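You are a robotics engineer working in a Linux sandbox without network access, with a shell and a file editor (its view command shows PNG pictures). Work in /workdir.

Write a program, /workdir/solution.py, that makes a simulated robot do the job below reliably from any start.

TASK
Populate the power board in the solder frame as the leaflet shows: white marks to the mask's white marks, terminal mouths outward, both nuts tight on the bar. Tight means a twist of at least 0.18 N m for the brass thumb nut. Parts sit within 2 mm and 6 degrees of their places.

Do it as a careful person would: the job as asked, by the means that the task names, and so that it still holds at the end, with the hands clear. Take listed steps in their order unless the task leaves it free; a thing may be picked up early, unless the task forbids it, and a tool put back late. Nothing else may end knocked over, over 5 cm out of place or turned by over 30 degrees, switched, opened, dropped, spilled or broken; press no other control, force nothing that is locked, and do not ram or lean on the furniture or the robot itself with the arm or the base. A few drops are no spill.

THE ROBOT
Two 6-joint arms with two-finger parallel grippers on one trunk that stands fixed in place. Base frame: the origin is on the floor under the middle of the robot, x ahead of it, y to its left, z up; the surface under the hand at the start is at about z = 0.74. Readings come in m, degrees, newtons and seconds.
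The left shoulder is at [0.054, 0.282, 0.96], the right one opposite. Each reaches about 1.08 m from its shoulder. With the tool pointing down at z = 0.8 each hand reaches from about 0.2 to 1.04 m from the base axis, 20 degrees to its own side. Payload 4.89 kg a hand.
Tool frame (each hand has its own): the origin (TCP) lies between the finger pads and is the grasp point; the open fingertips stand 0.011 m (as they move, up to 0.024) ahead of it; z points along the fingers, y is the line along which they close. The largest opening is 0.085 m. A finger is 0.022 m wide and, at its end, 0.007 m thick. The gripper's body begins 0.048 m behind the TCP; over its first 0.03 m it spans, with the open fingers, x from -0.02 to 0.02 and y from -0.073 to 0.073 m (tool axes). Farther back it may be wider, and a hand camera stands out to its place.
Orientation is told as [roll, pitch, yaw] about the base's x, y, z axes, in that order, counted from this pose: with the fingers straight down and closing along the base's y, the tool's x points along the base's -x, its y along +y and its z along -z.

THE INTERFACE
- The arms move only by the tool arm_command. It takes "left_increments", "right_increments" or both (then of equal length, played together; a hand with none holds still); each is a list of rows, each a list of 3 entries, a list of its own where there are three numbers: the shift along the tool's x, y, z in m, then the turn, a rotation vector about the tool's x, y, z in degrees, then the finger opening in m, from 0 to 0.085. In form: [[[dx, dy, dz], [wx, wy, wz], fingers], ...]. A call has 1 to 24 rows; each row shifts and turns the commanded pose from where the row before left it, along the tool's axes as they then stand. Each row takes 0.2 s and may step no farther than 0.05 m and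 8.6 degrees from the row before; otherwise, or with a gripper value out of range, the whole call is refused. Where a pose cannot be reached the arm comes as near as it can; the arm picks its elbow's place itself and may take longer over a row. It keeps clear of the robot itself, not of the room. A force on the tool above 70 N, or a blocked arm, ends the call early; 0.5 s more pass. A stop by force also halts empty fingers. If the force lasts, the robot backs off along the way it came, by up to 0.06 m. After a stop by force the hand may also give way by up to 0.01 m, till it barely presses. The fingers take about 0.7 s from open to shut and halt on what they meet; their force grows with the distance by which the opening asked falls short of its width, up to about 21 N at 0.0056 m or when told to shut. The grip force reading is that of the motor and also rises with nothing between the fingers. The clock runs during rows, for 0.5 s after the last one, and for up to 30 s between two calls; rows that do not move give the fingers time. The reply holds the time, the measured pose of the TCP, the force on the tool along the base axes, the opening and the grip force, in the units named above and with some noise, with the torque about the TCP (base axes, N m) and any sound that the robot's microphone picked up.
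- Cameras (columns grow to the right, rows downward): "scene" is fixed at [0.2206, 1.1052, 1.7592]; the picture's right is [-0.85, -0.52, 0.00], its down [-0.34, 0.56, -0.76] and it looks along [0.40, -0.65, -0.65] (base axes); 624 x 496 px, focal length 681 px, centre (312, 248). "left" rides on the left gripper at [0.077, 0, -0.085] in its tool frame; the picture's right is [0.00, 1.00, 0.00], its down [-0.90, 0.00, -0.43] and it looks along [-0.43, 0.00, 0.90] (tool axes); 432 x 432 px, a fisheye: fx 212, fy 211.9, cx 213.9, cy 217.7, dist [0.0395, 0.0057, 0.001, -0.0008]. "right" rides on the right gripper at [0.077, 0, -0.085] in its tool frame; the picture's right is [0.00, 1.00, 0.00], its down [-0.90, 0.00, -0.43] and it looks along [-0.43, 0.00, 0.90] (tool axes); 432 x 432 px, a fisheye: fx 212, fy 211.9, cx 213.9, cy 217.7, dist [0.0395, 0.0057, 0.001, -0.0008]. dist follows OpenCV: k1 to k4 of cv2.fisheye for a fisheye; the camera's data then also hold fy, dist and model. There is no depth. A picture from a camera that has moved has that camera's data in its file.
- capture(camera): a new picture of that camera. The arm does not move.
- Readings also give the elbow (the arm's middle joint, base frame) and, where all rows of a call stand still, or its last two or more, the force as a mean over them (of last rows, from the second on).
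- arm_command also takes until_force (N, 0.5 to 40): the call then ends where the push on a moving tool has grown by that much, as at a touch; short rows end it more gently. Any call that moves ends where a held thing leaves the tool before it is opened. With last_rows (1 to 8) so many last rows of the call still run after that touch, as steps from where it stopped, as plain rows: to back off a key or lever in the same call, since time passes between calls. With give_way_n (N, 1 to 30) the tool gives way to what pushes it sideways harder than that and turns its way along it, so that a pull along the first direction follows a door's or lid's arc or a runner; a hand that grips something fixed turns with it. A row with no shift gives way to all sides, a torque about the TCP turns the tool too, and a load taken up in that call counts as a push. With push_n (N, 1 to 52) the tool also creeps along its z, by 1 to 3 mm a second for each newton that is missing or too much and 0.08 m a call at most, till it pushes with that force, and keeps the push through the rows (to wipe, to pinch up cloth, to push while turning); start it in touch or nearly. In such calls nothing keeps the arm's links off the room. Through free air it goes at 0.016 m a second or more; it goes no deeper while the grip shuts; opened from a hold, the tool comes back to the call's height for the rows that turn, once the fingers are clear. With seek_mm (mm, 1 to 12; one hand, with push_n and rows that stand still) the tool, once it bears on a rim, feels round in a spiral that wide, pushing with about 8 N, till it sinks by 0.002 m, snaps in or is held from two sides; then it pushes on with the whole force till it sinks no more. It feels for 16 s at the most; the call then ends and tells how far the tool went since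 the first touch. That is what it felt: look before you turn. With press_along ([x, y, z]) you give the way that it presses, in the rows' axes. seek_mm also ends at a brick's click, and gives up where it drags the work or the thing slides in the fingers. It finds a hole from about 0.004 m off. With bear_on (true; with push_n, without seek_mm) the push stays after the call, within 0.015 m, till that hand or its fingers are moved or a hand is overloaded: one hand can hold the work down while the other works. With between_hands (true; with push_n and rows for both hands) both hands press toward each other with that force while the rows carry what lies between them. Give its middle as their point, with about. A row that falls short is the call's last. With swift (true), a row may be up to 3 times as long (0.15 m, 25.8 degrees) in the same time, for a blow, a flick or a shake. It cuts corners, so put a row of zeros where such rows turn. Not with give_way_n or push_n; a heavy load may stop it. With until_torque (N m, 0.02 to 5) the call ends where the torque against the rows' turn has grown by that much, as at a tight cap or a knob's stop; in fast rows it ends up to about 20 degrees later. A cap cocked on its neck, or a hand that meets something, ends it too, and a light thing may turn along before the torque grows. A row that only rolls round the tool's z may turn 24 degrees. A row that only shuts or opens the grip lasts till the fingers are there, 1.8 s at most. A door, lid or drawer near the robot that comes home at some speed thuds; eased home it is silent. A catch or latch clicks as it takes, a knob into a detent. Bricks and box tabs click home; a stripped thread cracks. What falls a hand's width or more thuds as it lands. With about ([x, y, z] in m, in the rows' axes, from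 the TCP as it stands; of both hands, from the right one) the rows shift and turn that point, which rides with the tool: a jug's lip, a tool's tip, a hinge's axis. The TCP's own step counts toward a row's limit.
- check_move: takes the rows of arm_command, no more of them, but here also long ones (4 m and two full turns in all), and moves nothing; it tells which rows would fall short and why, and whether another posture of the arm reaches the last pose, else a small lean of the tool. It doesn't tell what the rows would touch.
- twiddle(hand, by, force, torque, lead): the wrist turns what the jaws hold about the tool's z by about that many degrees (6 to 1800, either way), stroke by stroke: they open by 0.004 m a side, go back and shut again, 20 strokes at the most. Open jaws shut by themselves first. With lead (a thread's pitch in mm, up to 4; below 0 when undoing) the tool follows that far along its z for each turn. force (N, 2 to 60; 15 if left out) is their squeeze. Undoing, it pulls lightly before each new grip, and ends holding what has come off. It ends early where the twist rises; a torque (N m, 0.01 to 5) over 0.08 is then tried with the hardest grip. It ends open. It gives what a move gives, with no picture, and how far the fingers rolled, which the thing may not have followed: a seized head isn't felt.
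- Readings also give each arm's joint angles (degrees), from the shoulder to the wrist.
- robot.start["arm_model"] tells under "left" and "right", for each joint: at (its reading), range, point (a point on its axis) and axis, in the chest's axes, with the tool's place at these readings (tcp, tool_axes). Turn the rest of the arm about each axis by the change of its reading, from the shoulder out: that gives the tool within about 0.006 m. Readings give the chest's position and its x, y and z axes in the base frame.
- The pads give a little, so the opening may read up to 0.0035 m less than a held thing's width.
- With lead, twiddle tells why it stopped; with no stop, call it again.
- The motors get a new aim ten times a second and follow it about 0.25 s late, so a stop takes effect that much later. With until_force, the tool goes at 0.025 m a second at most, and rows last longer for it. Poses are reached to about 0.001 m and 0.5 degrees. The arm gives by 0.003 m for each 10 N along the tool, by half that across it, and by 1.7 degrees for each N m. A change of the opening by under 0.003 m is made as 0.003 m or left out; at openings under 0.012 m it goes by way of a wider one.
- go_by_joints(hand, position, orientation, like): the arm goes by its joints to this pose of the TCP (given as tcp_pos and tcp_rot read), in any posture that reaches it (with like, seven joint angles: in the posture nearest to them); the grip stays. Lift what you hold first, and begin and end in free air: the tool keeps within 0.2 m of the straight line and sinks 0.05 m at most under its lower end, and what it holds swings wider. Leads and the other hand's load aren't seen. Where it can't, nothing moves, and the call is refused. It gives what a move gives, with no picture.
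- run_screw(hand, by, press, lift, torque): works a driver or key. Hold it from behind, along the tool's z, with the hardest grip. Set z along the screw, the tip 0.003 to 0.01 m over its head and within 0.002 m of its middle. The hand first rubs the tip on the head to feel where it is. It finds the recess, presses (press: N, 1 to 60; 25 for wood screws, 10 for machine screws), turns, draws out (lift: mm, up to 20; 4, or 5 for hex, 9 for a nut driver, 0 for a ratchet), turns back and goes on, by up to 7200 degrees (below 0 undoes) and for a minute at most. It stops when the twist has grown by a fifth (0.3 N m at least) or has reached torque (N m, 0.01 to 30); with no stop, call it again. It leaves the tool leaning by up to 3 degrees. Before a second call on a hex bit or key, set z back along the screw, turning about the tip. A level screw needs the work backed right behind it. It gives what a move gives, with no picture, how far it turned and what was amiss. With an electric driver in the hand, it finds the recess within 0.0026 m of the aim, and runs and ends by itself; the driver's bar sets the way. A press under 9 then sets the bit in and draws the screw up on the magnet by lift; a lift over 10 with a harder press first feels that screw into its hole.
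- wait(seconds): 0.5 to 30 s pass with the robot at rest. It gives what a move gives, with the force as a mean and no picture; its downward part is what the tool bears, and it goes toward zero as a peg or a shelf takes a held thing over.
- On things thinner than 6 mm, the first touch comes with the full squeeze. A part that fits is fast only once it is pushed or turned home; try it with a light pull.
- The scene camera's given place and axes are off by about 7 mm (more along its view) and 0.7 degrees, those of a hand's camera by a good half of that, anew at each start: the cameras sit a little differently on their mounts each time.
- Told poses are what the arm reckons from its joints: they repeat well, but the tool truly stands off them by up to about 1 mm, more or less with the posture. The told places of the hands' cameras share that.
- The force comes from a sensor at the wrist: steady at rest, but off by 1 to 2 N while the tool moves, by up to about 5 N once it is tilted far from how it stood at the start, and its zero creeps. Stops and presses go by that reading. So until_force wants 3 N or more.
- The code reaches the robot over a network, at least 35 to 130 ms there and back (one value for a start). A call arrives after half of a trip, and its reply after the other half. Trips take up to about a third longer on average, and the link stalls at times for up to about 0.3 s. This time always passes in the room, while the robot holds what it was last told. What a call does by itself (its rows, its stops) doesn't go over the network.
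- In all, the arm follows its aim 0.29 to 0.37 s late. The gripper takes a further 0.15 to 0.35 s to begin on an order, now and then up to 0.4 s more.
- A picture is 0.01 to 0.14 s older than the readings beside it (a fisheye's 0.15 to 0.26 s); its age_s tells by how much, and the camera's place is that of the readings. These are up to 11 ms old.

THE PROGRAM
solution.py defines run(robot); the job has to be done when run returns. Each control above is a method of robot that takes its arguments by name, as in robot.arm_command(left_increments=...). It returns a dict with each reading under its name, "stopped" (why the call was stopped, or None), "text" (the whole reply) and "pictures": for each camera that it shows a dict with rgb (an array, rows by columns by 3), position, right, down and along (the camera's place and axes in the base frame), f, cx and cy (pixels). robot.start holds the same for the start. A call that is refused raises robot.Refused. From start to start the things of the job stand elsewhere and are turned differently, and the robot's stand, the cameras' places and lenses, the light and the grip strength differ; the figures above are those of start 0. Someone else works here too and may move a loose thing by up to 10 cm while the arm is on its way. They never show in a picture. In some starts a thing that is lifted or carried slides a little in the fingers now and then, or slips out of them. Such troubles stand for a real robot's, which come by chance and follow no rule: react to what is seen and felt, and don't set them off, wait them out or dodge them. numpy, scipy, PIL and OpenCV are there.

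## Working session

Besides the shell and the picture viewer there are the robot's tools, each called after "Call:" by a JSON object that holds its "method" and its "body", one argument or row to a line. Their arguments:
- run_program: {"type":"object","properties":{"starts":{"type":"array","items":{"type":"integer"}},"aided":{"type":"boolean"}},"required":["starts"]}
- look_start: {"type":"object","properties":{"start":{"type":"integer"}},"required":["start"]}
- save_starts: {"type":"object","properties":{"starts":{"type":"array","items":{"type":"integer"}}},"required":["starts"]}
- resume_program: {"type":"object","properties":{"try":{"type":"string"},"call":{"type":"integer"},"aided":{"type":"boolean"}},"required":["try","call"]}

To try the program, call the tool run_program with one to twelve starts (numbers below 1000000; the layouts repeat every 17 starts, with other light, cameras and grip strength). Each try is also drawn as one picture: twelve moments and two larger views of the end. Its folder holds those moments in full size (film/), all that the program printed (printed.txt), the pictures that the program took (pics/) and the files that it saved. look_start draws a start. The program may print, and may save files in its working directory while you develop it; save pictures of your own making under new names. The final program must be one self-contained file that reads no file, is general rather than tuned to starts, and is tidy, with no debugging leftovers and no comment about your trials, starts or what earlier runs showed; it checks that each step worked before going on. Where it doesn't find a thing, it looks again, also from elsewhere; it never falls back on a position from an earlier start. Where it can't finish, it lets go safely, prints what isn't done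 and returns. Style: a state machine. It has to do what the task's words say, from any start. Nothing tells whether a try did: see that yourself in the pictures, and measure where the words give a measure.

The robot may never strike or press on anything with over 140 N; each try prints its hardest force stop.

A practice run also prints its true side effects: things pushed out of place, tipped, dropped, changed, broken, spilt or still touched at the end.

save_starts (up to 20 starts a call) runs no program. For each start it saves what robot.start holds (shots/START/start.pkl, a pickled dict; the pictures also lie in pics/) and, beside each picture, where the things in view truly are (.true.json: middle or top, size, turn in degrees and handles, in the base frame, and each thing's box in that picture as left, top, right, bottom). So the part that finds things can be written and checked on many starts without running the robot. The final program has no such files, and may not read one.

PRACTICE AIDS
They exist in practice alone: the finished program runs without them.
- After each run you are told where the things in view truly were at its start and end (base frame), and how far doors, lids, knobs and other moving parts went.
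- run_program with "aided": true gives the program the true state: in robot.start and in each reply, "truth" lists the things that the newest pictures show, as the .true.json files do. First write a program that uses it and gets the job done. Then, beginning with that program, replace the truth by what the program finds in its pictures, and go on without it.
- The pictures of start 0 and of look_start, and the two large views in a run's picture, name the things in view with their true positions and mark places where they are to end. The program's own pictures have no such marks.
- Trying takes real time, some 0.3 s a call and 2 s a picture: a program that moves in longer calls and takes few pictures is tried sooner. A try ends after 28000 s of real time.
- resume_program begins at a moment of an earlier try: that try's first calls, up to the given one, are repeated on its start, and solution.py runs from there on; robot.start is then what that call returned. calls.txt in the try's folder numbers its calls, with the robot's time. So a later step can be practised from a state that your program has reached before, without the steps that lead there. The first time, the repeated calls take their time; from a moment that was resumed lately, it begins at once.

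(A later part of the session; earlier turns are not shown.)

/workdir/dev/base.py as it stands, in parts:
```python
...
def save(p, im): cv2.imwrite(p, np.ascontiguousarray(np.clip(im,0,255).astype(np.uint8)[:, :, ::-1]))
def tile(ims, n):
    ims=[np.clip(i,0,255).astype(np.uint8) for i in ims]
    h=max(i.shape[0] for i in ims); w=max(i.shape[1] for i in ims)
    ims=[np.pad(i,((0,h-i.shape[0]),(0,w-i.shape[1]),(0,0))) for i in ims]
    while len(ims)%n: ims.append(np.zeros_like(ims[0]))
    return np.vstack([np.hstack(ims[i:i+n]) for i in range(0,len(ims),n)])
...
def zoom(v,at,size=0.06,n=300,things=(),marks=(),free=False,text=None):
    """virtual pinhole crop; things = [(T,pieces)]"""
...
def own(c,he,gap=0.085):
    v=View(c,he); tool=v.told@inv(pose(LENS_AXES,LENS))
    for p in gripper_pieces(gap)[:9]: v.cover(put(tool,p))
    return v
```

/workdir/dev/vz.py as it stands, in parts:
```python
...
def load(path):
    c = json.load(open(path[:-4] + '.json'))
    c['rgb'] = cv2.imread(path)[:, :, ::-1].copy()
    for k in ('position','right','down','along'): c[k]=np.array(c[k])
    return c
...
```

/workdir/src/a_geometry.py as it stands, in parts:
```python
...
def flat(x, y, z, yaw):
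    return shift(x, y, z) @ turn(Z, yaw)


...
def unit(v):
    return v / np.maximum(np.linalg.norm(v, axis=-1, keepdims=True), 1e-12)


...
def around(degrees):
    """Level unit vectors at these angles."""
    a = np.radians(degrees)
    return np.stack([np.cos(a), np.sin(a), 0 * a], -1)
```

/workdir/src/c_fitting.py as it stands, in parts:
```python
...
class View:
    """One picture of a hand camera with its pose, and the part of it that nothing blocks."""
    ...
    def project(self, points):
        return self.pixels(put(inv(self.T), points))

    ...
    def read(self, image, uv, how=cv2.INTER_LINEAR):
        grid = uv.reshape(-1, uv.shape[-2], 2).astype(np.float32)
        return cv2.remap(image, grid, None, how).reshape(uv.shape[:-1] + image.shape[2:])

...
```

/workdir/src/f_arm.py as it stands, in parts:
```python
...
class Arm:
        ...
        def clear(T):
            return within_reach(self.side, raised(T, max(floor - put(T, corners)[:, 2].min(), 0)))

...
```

```bash
cd /workdir; cat > /tmp/a.py <<'E'
exec(open('/workdir/dev/base.py').read())
O,TR=pickle.load(open('runs/012_start1/survey.pkl','rb'))
save('v/a.png',cv2.resize(tile([c['rgb'] for c in O],6),None,fx=.7,fy=.7,interpolation=cv2.INTER_AREA))
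for s in (0,1,2):
  O,TR=pickle.load(open(f'runs/012_start{s}/survey.pkl','rb'))
  for c in O[::2]:
    v=own(c,np.eye(4)); g=np.stack(np.meshgrid(np.arange(.66,1.05,.01),np.arange(-.45,.65,.01)),-1); P=np.dstack([g,np.full(g.shape[:2],TABLE)]); uv=v.project(P); col=v.read(v.rgb,uv)[v.clear(uv)]
    print(s,c['side'],np.median(col,0),end=';')
  print([t['name'] for t in TR if 'nut' in t['name']])
E
python3 /tmp/a.py
```

```text
0 left [195.738 185.203 175.45 ];0 left [184.695 177.036 163.567];0 left [174.987 168.242 156.973];0 left [166.736 158.043 144.73 ];0 left [176.874 173.253 161.875];0 left [174.42  174.021 157.662];0 right [176.141 167.188 155.357];0 right [171.125 161.188 150.5  ];0 right [178.34  165.683 153.844];0 right [159.422 147.5   127.898];0 right [170.885 160.5   149.594];0 right [177.156 175.692 158.801];['brass thumb nut']
1 left [221.805 217.436 212.32 ];1 left [210.835 207.098 200.692];1 left [195.251 199.887 189.781];1 left [191.598 189.013 181.047];1 left [189.978 197.096 185.886];1 left [189.014 196.277 186.605];1 right [202.125 201.059 189.125];1 right [176.156 173.994 166.125];1 right [171.104 173.312 158.709];1 right [167.963 164.197 152.089];1 right [181.669 183.063 173.254];1 right [174.562 182.945 171.812];['brass thumb nut']
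2 left [207.742 191.32  172.594];2 left [195.125 176.647 160.484];2 left [202.906 192.938 168.32 ];2 left [166.484 156.569 137.518];2 left [181.97  173.421 152.099];2 left [172.149 155.887 144.816];2 right [198.836 183.178 169.817];2 right [189.984 177.42  160.887];2 right [204.001 192.422 169.183];2 right [181.317 170.6   148.991];2 right [181.808 172.907 154.101];2 right [173.814 170.312 151.459];[]
```

View /workdir/v/a.png

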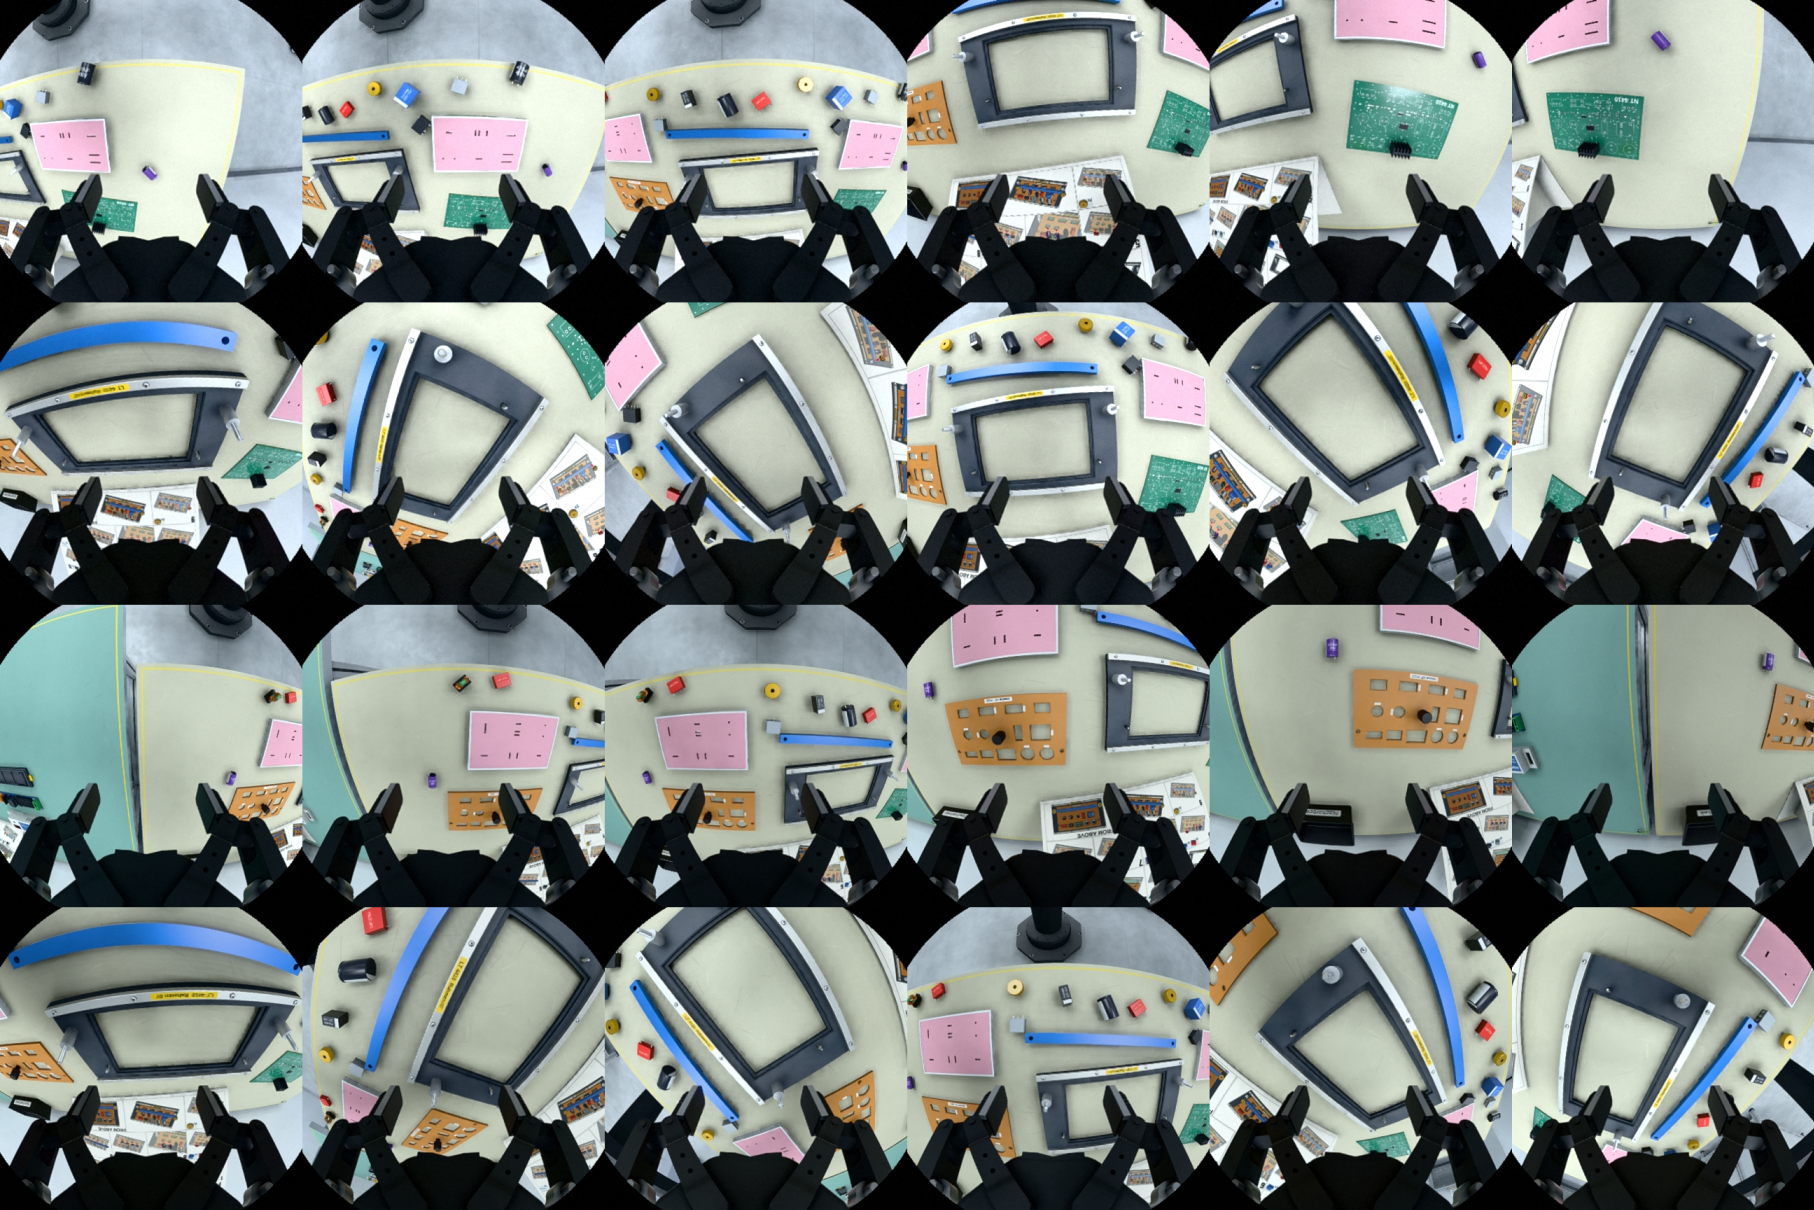

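```bash
cd /workdir; cat > /tmp/a.py <<'E'
exec(open('/workdir/dev/base.py').read())
def table_colour(v):
    px=v.rgb[::4,::4][v.free[::4,::4]>0]; px=px[px.min(1)>60]
    ch=np.log(px[:,[0,2]]/px[:,[1]]); c=np.array([0,-.1])
    for r in (.12,.08,.05,.04,.03):
        m=np.linalg.norm(ch-c,axis=1)<r; c=np.median(ch[m],0)
    return c,np.median(px[m,1]),m.mean()
for s in (0,1,2):
  O,TR=pickle.load(open(f'runs/012_start{s}/survey.pkl','rb'))
  for c in O:
    a,b,m=table_colour(own(c,np.eye(4))); print('%.2f %.2f %d %.1f'%(*a,b,m),end=' | ' if c is not O[11] else '\n')
  print()
ims=[]
for s in range(17):
    if s==3: continue
    st=pickle.load(open(f'shots/{s}/start.pkl','rb'))
    for c in SIDES:
        v=own(st['pictures'][c],np.eye(4)); g=np.stack(np.meshgrid(np.arange(.66,1.05,.004),np.arange(-.45,.65,.004)),-1); P=np.dstack([g,np.full(g.shape[:2],TABLE)]); uv=v.project(P); px=v.read(v.rgb,uv)[v.clear(uv)]; px=px[px.min(1)>60]
        ch=np.log(px[:,[0,2]]/px[:,[1]]); cc=np.median(ch,0)
        for r in (.12,.08,.05,.04,.03): m=np.linalg.norm(ch-cc,axis=1)<r; cc=np.median(ch[m],0)
        print('%d %.2f %.2f %d'%(s,*cc,np.median(px[m,1])),end=' | ')
E
python3 /tmp/a.py
```

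```text
0.01 -0.11 212 0.3 | 0.01 -0.11 201 0.4 | 0.01 -0.12 187 0.4 | 0.01 -0.12 186 0.6 | 0.01 -0.12 189 0.6 | 0.01 -0.11 189 0.6 | 0.01 -0.12 166 0.6 | 0.01 -0.11 196 0.7 | 0.01 -0.11 190 0.6 | 0.01 -0.11 197 0.6 | 0.01 -0.12 174 0.7 | 0.01 -0.11 179 0.7
0.00 -0.12 176 0.3 | 0.00 -0.12 183 0.4 | 0.00 -0.12 167 0.4 | 0.00 -0.12 189 0.6 | 0.00 -0.12 181 0.6 | 0.00 -0.12 164 0.5 | 0.00 -0.13 155 0.6 | 0.00 -0.12 165 0.7 | 0.00 -0.12 177 0.7 | 0.00 -0.12 172 0.5 | 0.00 -0.12 179 0.7 | 0.00 -0.12 163 0.7 | 
-0.04 -0.07 242 0.5 | -0.04 -0.07 233 0.5 | -0.04 -0.08 217 0.5 | -0.04 -0.08 207 0.6 | -0.04 -0.08 214 0.6 | -0.04 -0.08 220 0.6 | -0.04 -0.08 198 0.6 | -0.04 -0.08 222 0.6 | -0.04 -0.08 206 0.7 | -0.04 -0.07 213 0.6 | -0.04 -0.08 206 0.6 | -0.04 -0.08 210 0.6
-0.05 -0.09 208 0.3 | -0.05 -0.09 192 0.5 | -0.05 -0.09 187 0.5 | -0.05 -0.09 190 0.6 | -0.05 -0.09 175 0.6 | -0.05 -0.09 170 0.4 | -0.05 -0.09 163 0.6 | -0.05 -0.09 180 0.7 | -0.05 -0.09 196 0.7 | -0.05 -0.09 182 0.5 | -0.05 -0.09 188 0.7 | -0.05 -0.09 200 0.7 | 
0.04 -0.14 200 0.5 | 0.04 -0.14 193 0.5 | 0.05 -0.15 193 0.5 | 0.05 -0.15 168 0.6 | 0.04 -0.15 196 0.6 | 0.04 -0.14 178 0.6 | 0.05 -0.15 157 0.6 | 0.05 -0.15 177 0.7 | 0.05 -0.15 181 0.7 | 0.05 -0.15 176 0.7 | 0.05 -0.15 173 0.7 | 0.05 -0.15 167 0.6
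0.02 -0.15 193 0.4 | 0.02 -0.15 205 0.5 | 0.02 -0.15 187 0.5 | 0.02 -0.15 176 0.6 | 0.02 -0.15 200 0.7 | 0.02 -0.15 188 0.5 | 0.02 -0.15 168 0.6 | 0.02 -0.15 177 0.7 | 0.02 -0.15 185 0.7 | 0.02 -0.15 188 0.6 | 0.02 -0.15 175 0.7 | 0.02 -0.15 175 0.7 | 
0 0.01 -0.12 195 | 0 0.00 -0.12 182 | 1 -0.03 -0.08 213 | 1 -0.05 -0.09 196 | 2 0.05 -0.15 184 | 2 0.02 -0.15 198 | 4 -0.06 -0.07 221 | 4 -0.02 -0.09 213 | 5 -0.02 -0.12 180 | 5 0.05 -0.15 163 | 6 -0.01 -0.12 186 | 6 -0.04 -0.08 159 | 7 0.02 -0.17 205 | 7 -0.02 -0.13 163 | 8 0.00 -0.12 195 | 8 0.00 -0.09 188 | 9 -0.00 -0.11 189 | 9 0.01 -0.12 163 | 10 -0.01 -0.10 216 | 10 -0.03 -0.09 193 | 11 -0.01 -0.10 192 | 11 0.03 -0.13 188 | 12 0.04 -0.19 164 | 12 0.02 -0.18 184 | 13 0.03 -0.12 194 | 13 0.02 -0.12 183 | 14 -0.02 -0.13 150 | 14 -0.02 -0.11 169 | 15 -0.01 -0.09 207 | 15 0.02 -0.10 191 | 16 0.06 -0.15 188 | 16 0.01 -0.13 175 | 
```

```bash
cd /workdir; cat > /tmp/a.py <<'E'
exec(open('/workdir/dev/x.py').read())
V0=pickle.load(open('dev/views0.pkl','rb'))
ims=[]
for n,he,T in [(k,heL,TT[k]) for k in ('relay','trafo','film','term','purple')]+[('big',heR,TT['big']),('term2',heR,flat(.7165,-.344,.748,0))]:
    for c in V0[n]: ims.append(zoom(View(c,he),T[:3,3],0.052,240))
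save('v/a.png',tile(ims,5))
E
python3 /tmp/a.py
```

```text
(no output)
```

View /workdir/v/a.png

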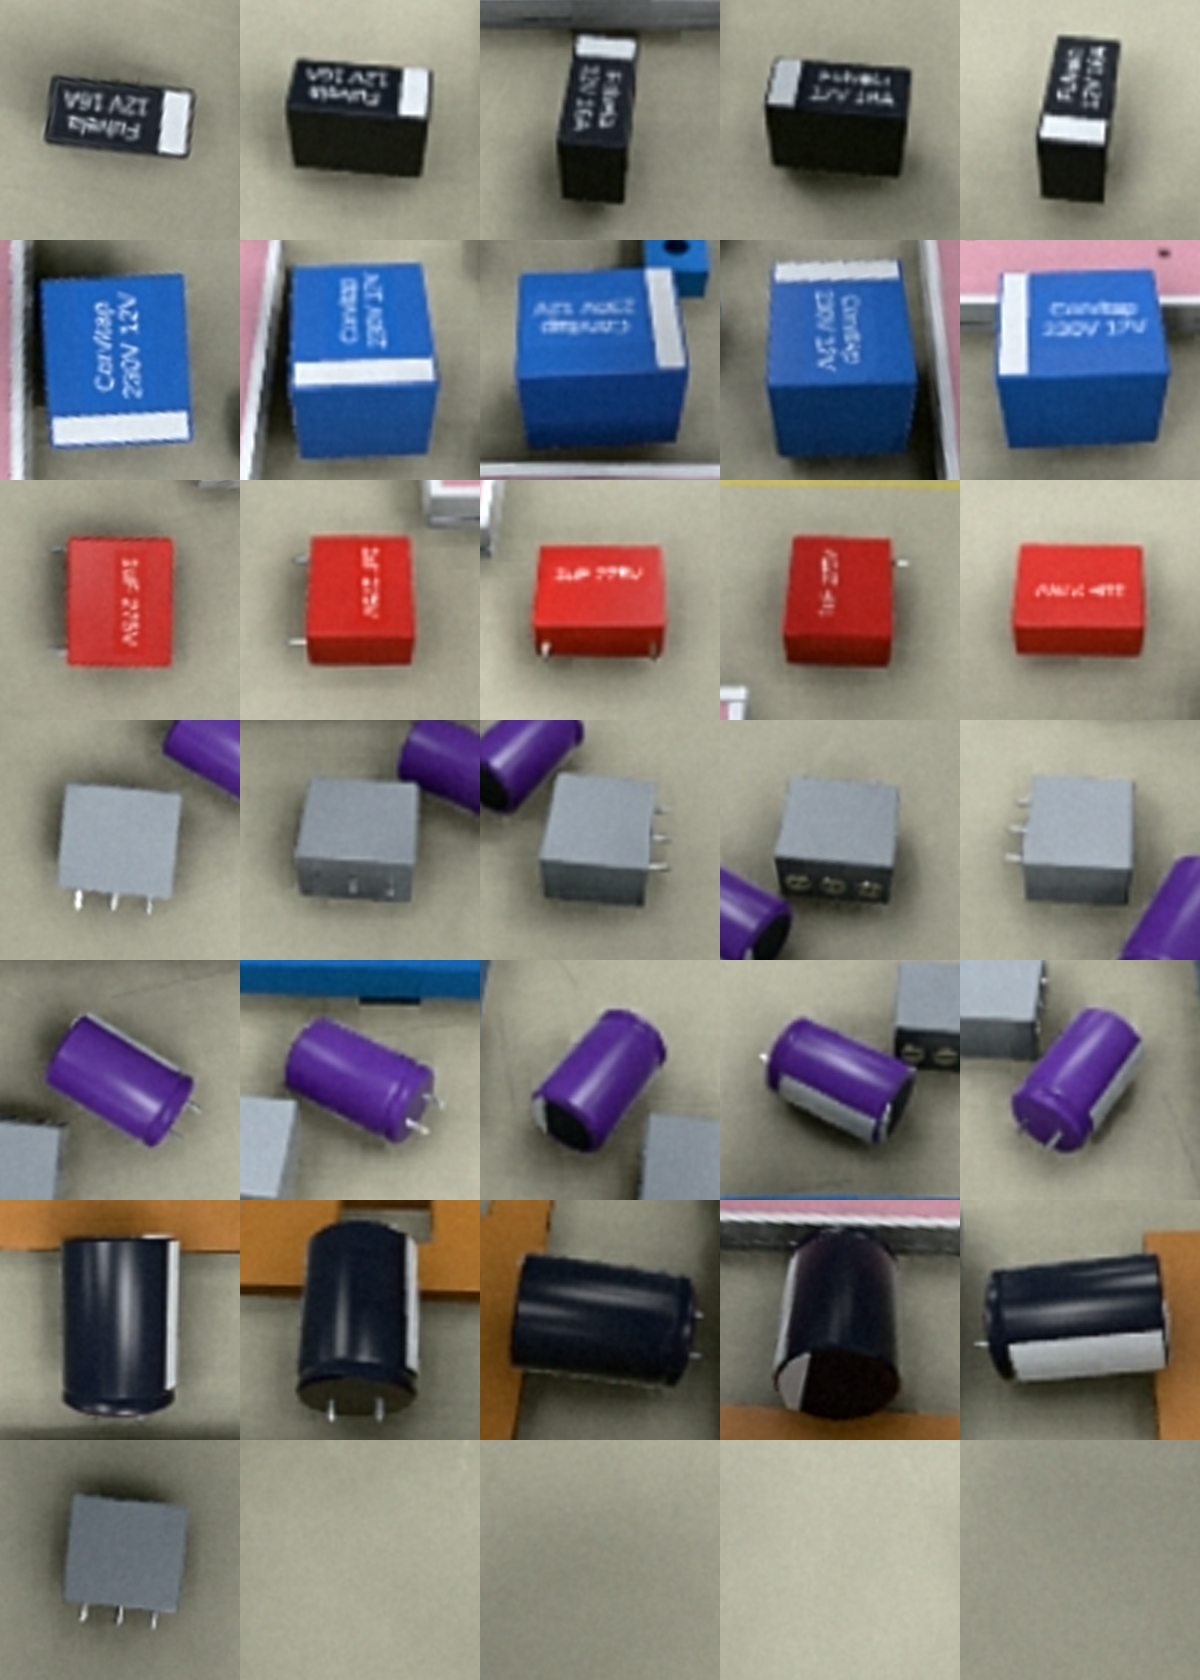

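```bash
cd /workdir; cat > /tmp/a.py <<'E'
exec(open('/workdir/dev/x.py').read())
V0=pickle.load(open('dev/views0.pkl','rb'))
rows=[]
def tex(vs,T,P,N):
    acc=np.zeros(P.shape[:2]+(3,)); W=np.zeros(P.shape[:2])+1e-6
    for v in vs:
        e=put(inv(T),v.eye); w=np.maximum((unit(e-P)*N).sum(-1),0)**6
        acc+=v.read(v.rgb,v.project(put(T,P)),cv2.INTER_CUBIC)*w[...,None]; W+=w
    return acc/W[...,None]
for n,he,d,h in (('purple',heL,18,27),('big',heR,25,35)):
    vs=[View(c,he) for c in V0[n]]; T=TT[n]
    a,z=np.meshgrid(np.arange(0,360,.5),np.arange(20,-20,-.125)); N=around(a); side=tex(vs,T,(N*d/2+z[...,None]*Z)*MM,N)
    x,y=np.meshgrid(np.arange(-16,16,.1),np.arange(16,-16,-.1)); ends=[tex(vs,T,np.dstack([x,y,0*x+s*h/2])*MM,s*Z) for s in (1,-1)]
    rows.append(np.hstack([side]+ends))
    m=side.min(2)[130:190].mean(0); k=np.where(m>(m.max()*.75+np.median(m))/2)[0]; print(n,'stripe deg',k[0]/2,k[-1]/2,np.split(k,np.where(np.diff(k)>1)[0]+1)[-1][[0,-1]]/2)
f=[]
for n,dims in (('relay',(29,14,22)),('trafo',(33,28,27))):
    vs=[View(c,heL) for c in V0[n]]; x,y=np.meshgrid(np.arange(-17,17,.1),np.arange(16,-16,-.1)); t=tex(vs,TT[n],np.dstack([x,y,0*x+dims[2]/2])*MM,Z); f.append(t)
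for n,dims in (('film',(27,12,22)),):
    vs=[View(c,heL) for c in V0[n]]; x,y=np.meshgrid(np.arange(-17,17,.1),np.arange(16,-16,-.1)); f.append(tex(vs,TT[n],np.dstack([x,0*x+6,y])*MM,Y))
vs=[View(c,heL) for c in V0['term']]; f.append(tex(vs,TT['term'],np.dstack([x,y,0*x-11])*MM,-Z))
rows.append(np.hstack(f)); im=np.clip(np.vstack(rows)*1.3,0,255).astype(np.uint8); save('v/a.png',im)
def col(name,c,he,P):
    v=own(c,he); px=v.rgb[::4,::4][v.free[::4,::4]>0]; px=px[px.min(1)>60]; ch=np.log(px[:,[0,2]]/px[:,[1]]); m=np.linalg.norm(ch-[.005,-.115],axis=1)<.03; t=np.median(px[m],0)
    q=v.read(v.rgb,v.project(np.array([P])))[0]/t*[190,190,169]; return '%d,%d,%d'%tuple(q)
for n,he,Ps in [(k,heL,[TT[k][:3,3],TT[k][:3,3]*[1,1,0]+.746*Z]) for k in ('relay','trafo','film','term','purple')]+[('big',heR,[TT['big'][:3,3]]),('nut',heL,[[.7085,.243,.756]]),('choke',heL,[[.686,-.013,.772],[.685,-.003,.765]]),('frame',heL,[put(Tf,[.11,0,.013]),put(Tf,[.06,.079,.019])]),('board',heL,[put(Tb,[0,-.055,0])]),('mask',heR,[put(Tm,[0,-.025,0])]),('foamL',heL,[[.77,.38,.751]])]:
    print(n,[col(n,c,he,P) for P in Ps for c in V0[n]])
E
python3 /tmp/a.py
```

```text
purple stripe deg 49.0 333.0 [329. 333.]
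big stripe deg 77.5 178.0 [123. 178.]
relay ['57,62,71', '21,25,20', '109,115,123', '12,15,9', '178,188,193', '86,92,100', '21,24,16', '25,29,31', '13,18,8', '27,31,31']
trafo ['45,103,187', '150,183,237', '36,102,192', '56,124,230', '70,130,227', '72,125,202', '25,78,149', '15,56,119', '12,59,119', '19,72,136']
film ['218,65,58', '195,46,36', '203,52,48', '180,34,29', '223,56,51', '219,66,59', '195,47,36', '204,53,49', '180,34,29', '223,56,51']
term ['170,182,191', '167,180,192', '168,180,192', '176,188,199', '189,203,215', '170,182,191', '168,183,192', '169,181,193', '179,192,204', '188,202,212']
purple ['120,90,179', '96,56,157', '136,120,182', '85,43,149', '100,57,165', '119,89,178', '86,46,147', '109,87,156', '77,34,134', '94,53,159']
big ['113,117,124', '25,33,48', '26,34,45', '47,52,60', '73,77,85']
nut ['98,77,0', '169,134,13', '187,150,21', '167,133,12', '206,166,35']
choke ['62,161,102', '77,176,117', '75,162,105', '44,140,84', '102,198,136', '146,76,22', '115,68,18', '90,73,25', '121,60,8', '76,182,116']
frame ['63,73,84', '0,0,0', '53,63,75', '63,73,84', '57,70,82', '186,192,191', '185,190,190', '195,199,201', '190,192,191', '201,205,202']
board ['43,110,91', '38,125,102', '56,133,110']
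mask ['148,99,45', '197,137,77', '204,144,85', '174,116,53']
foamL ['234,174,191']
```

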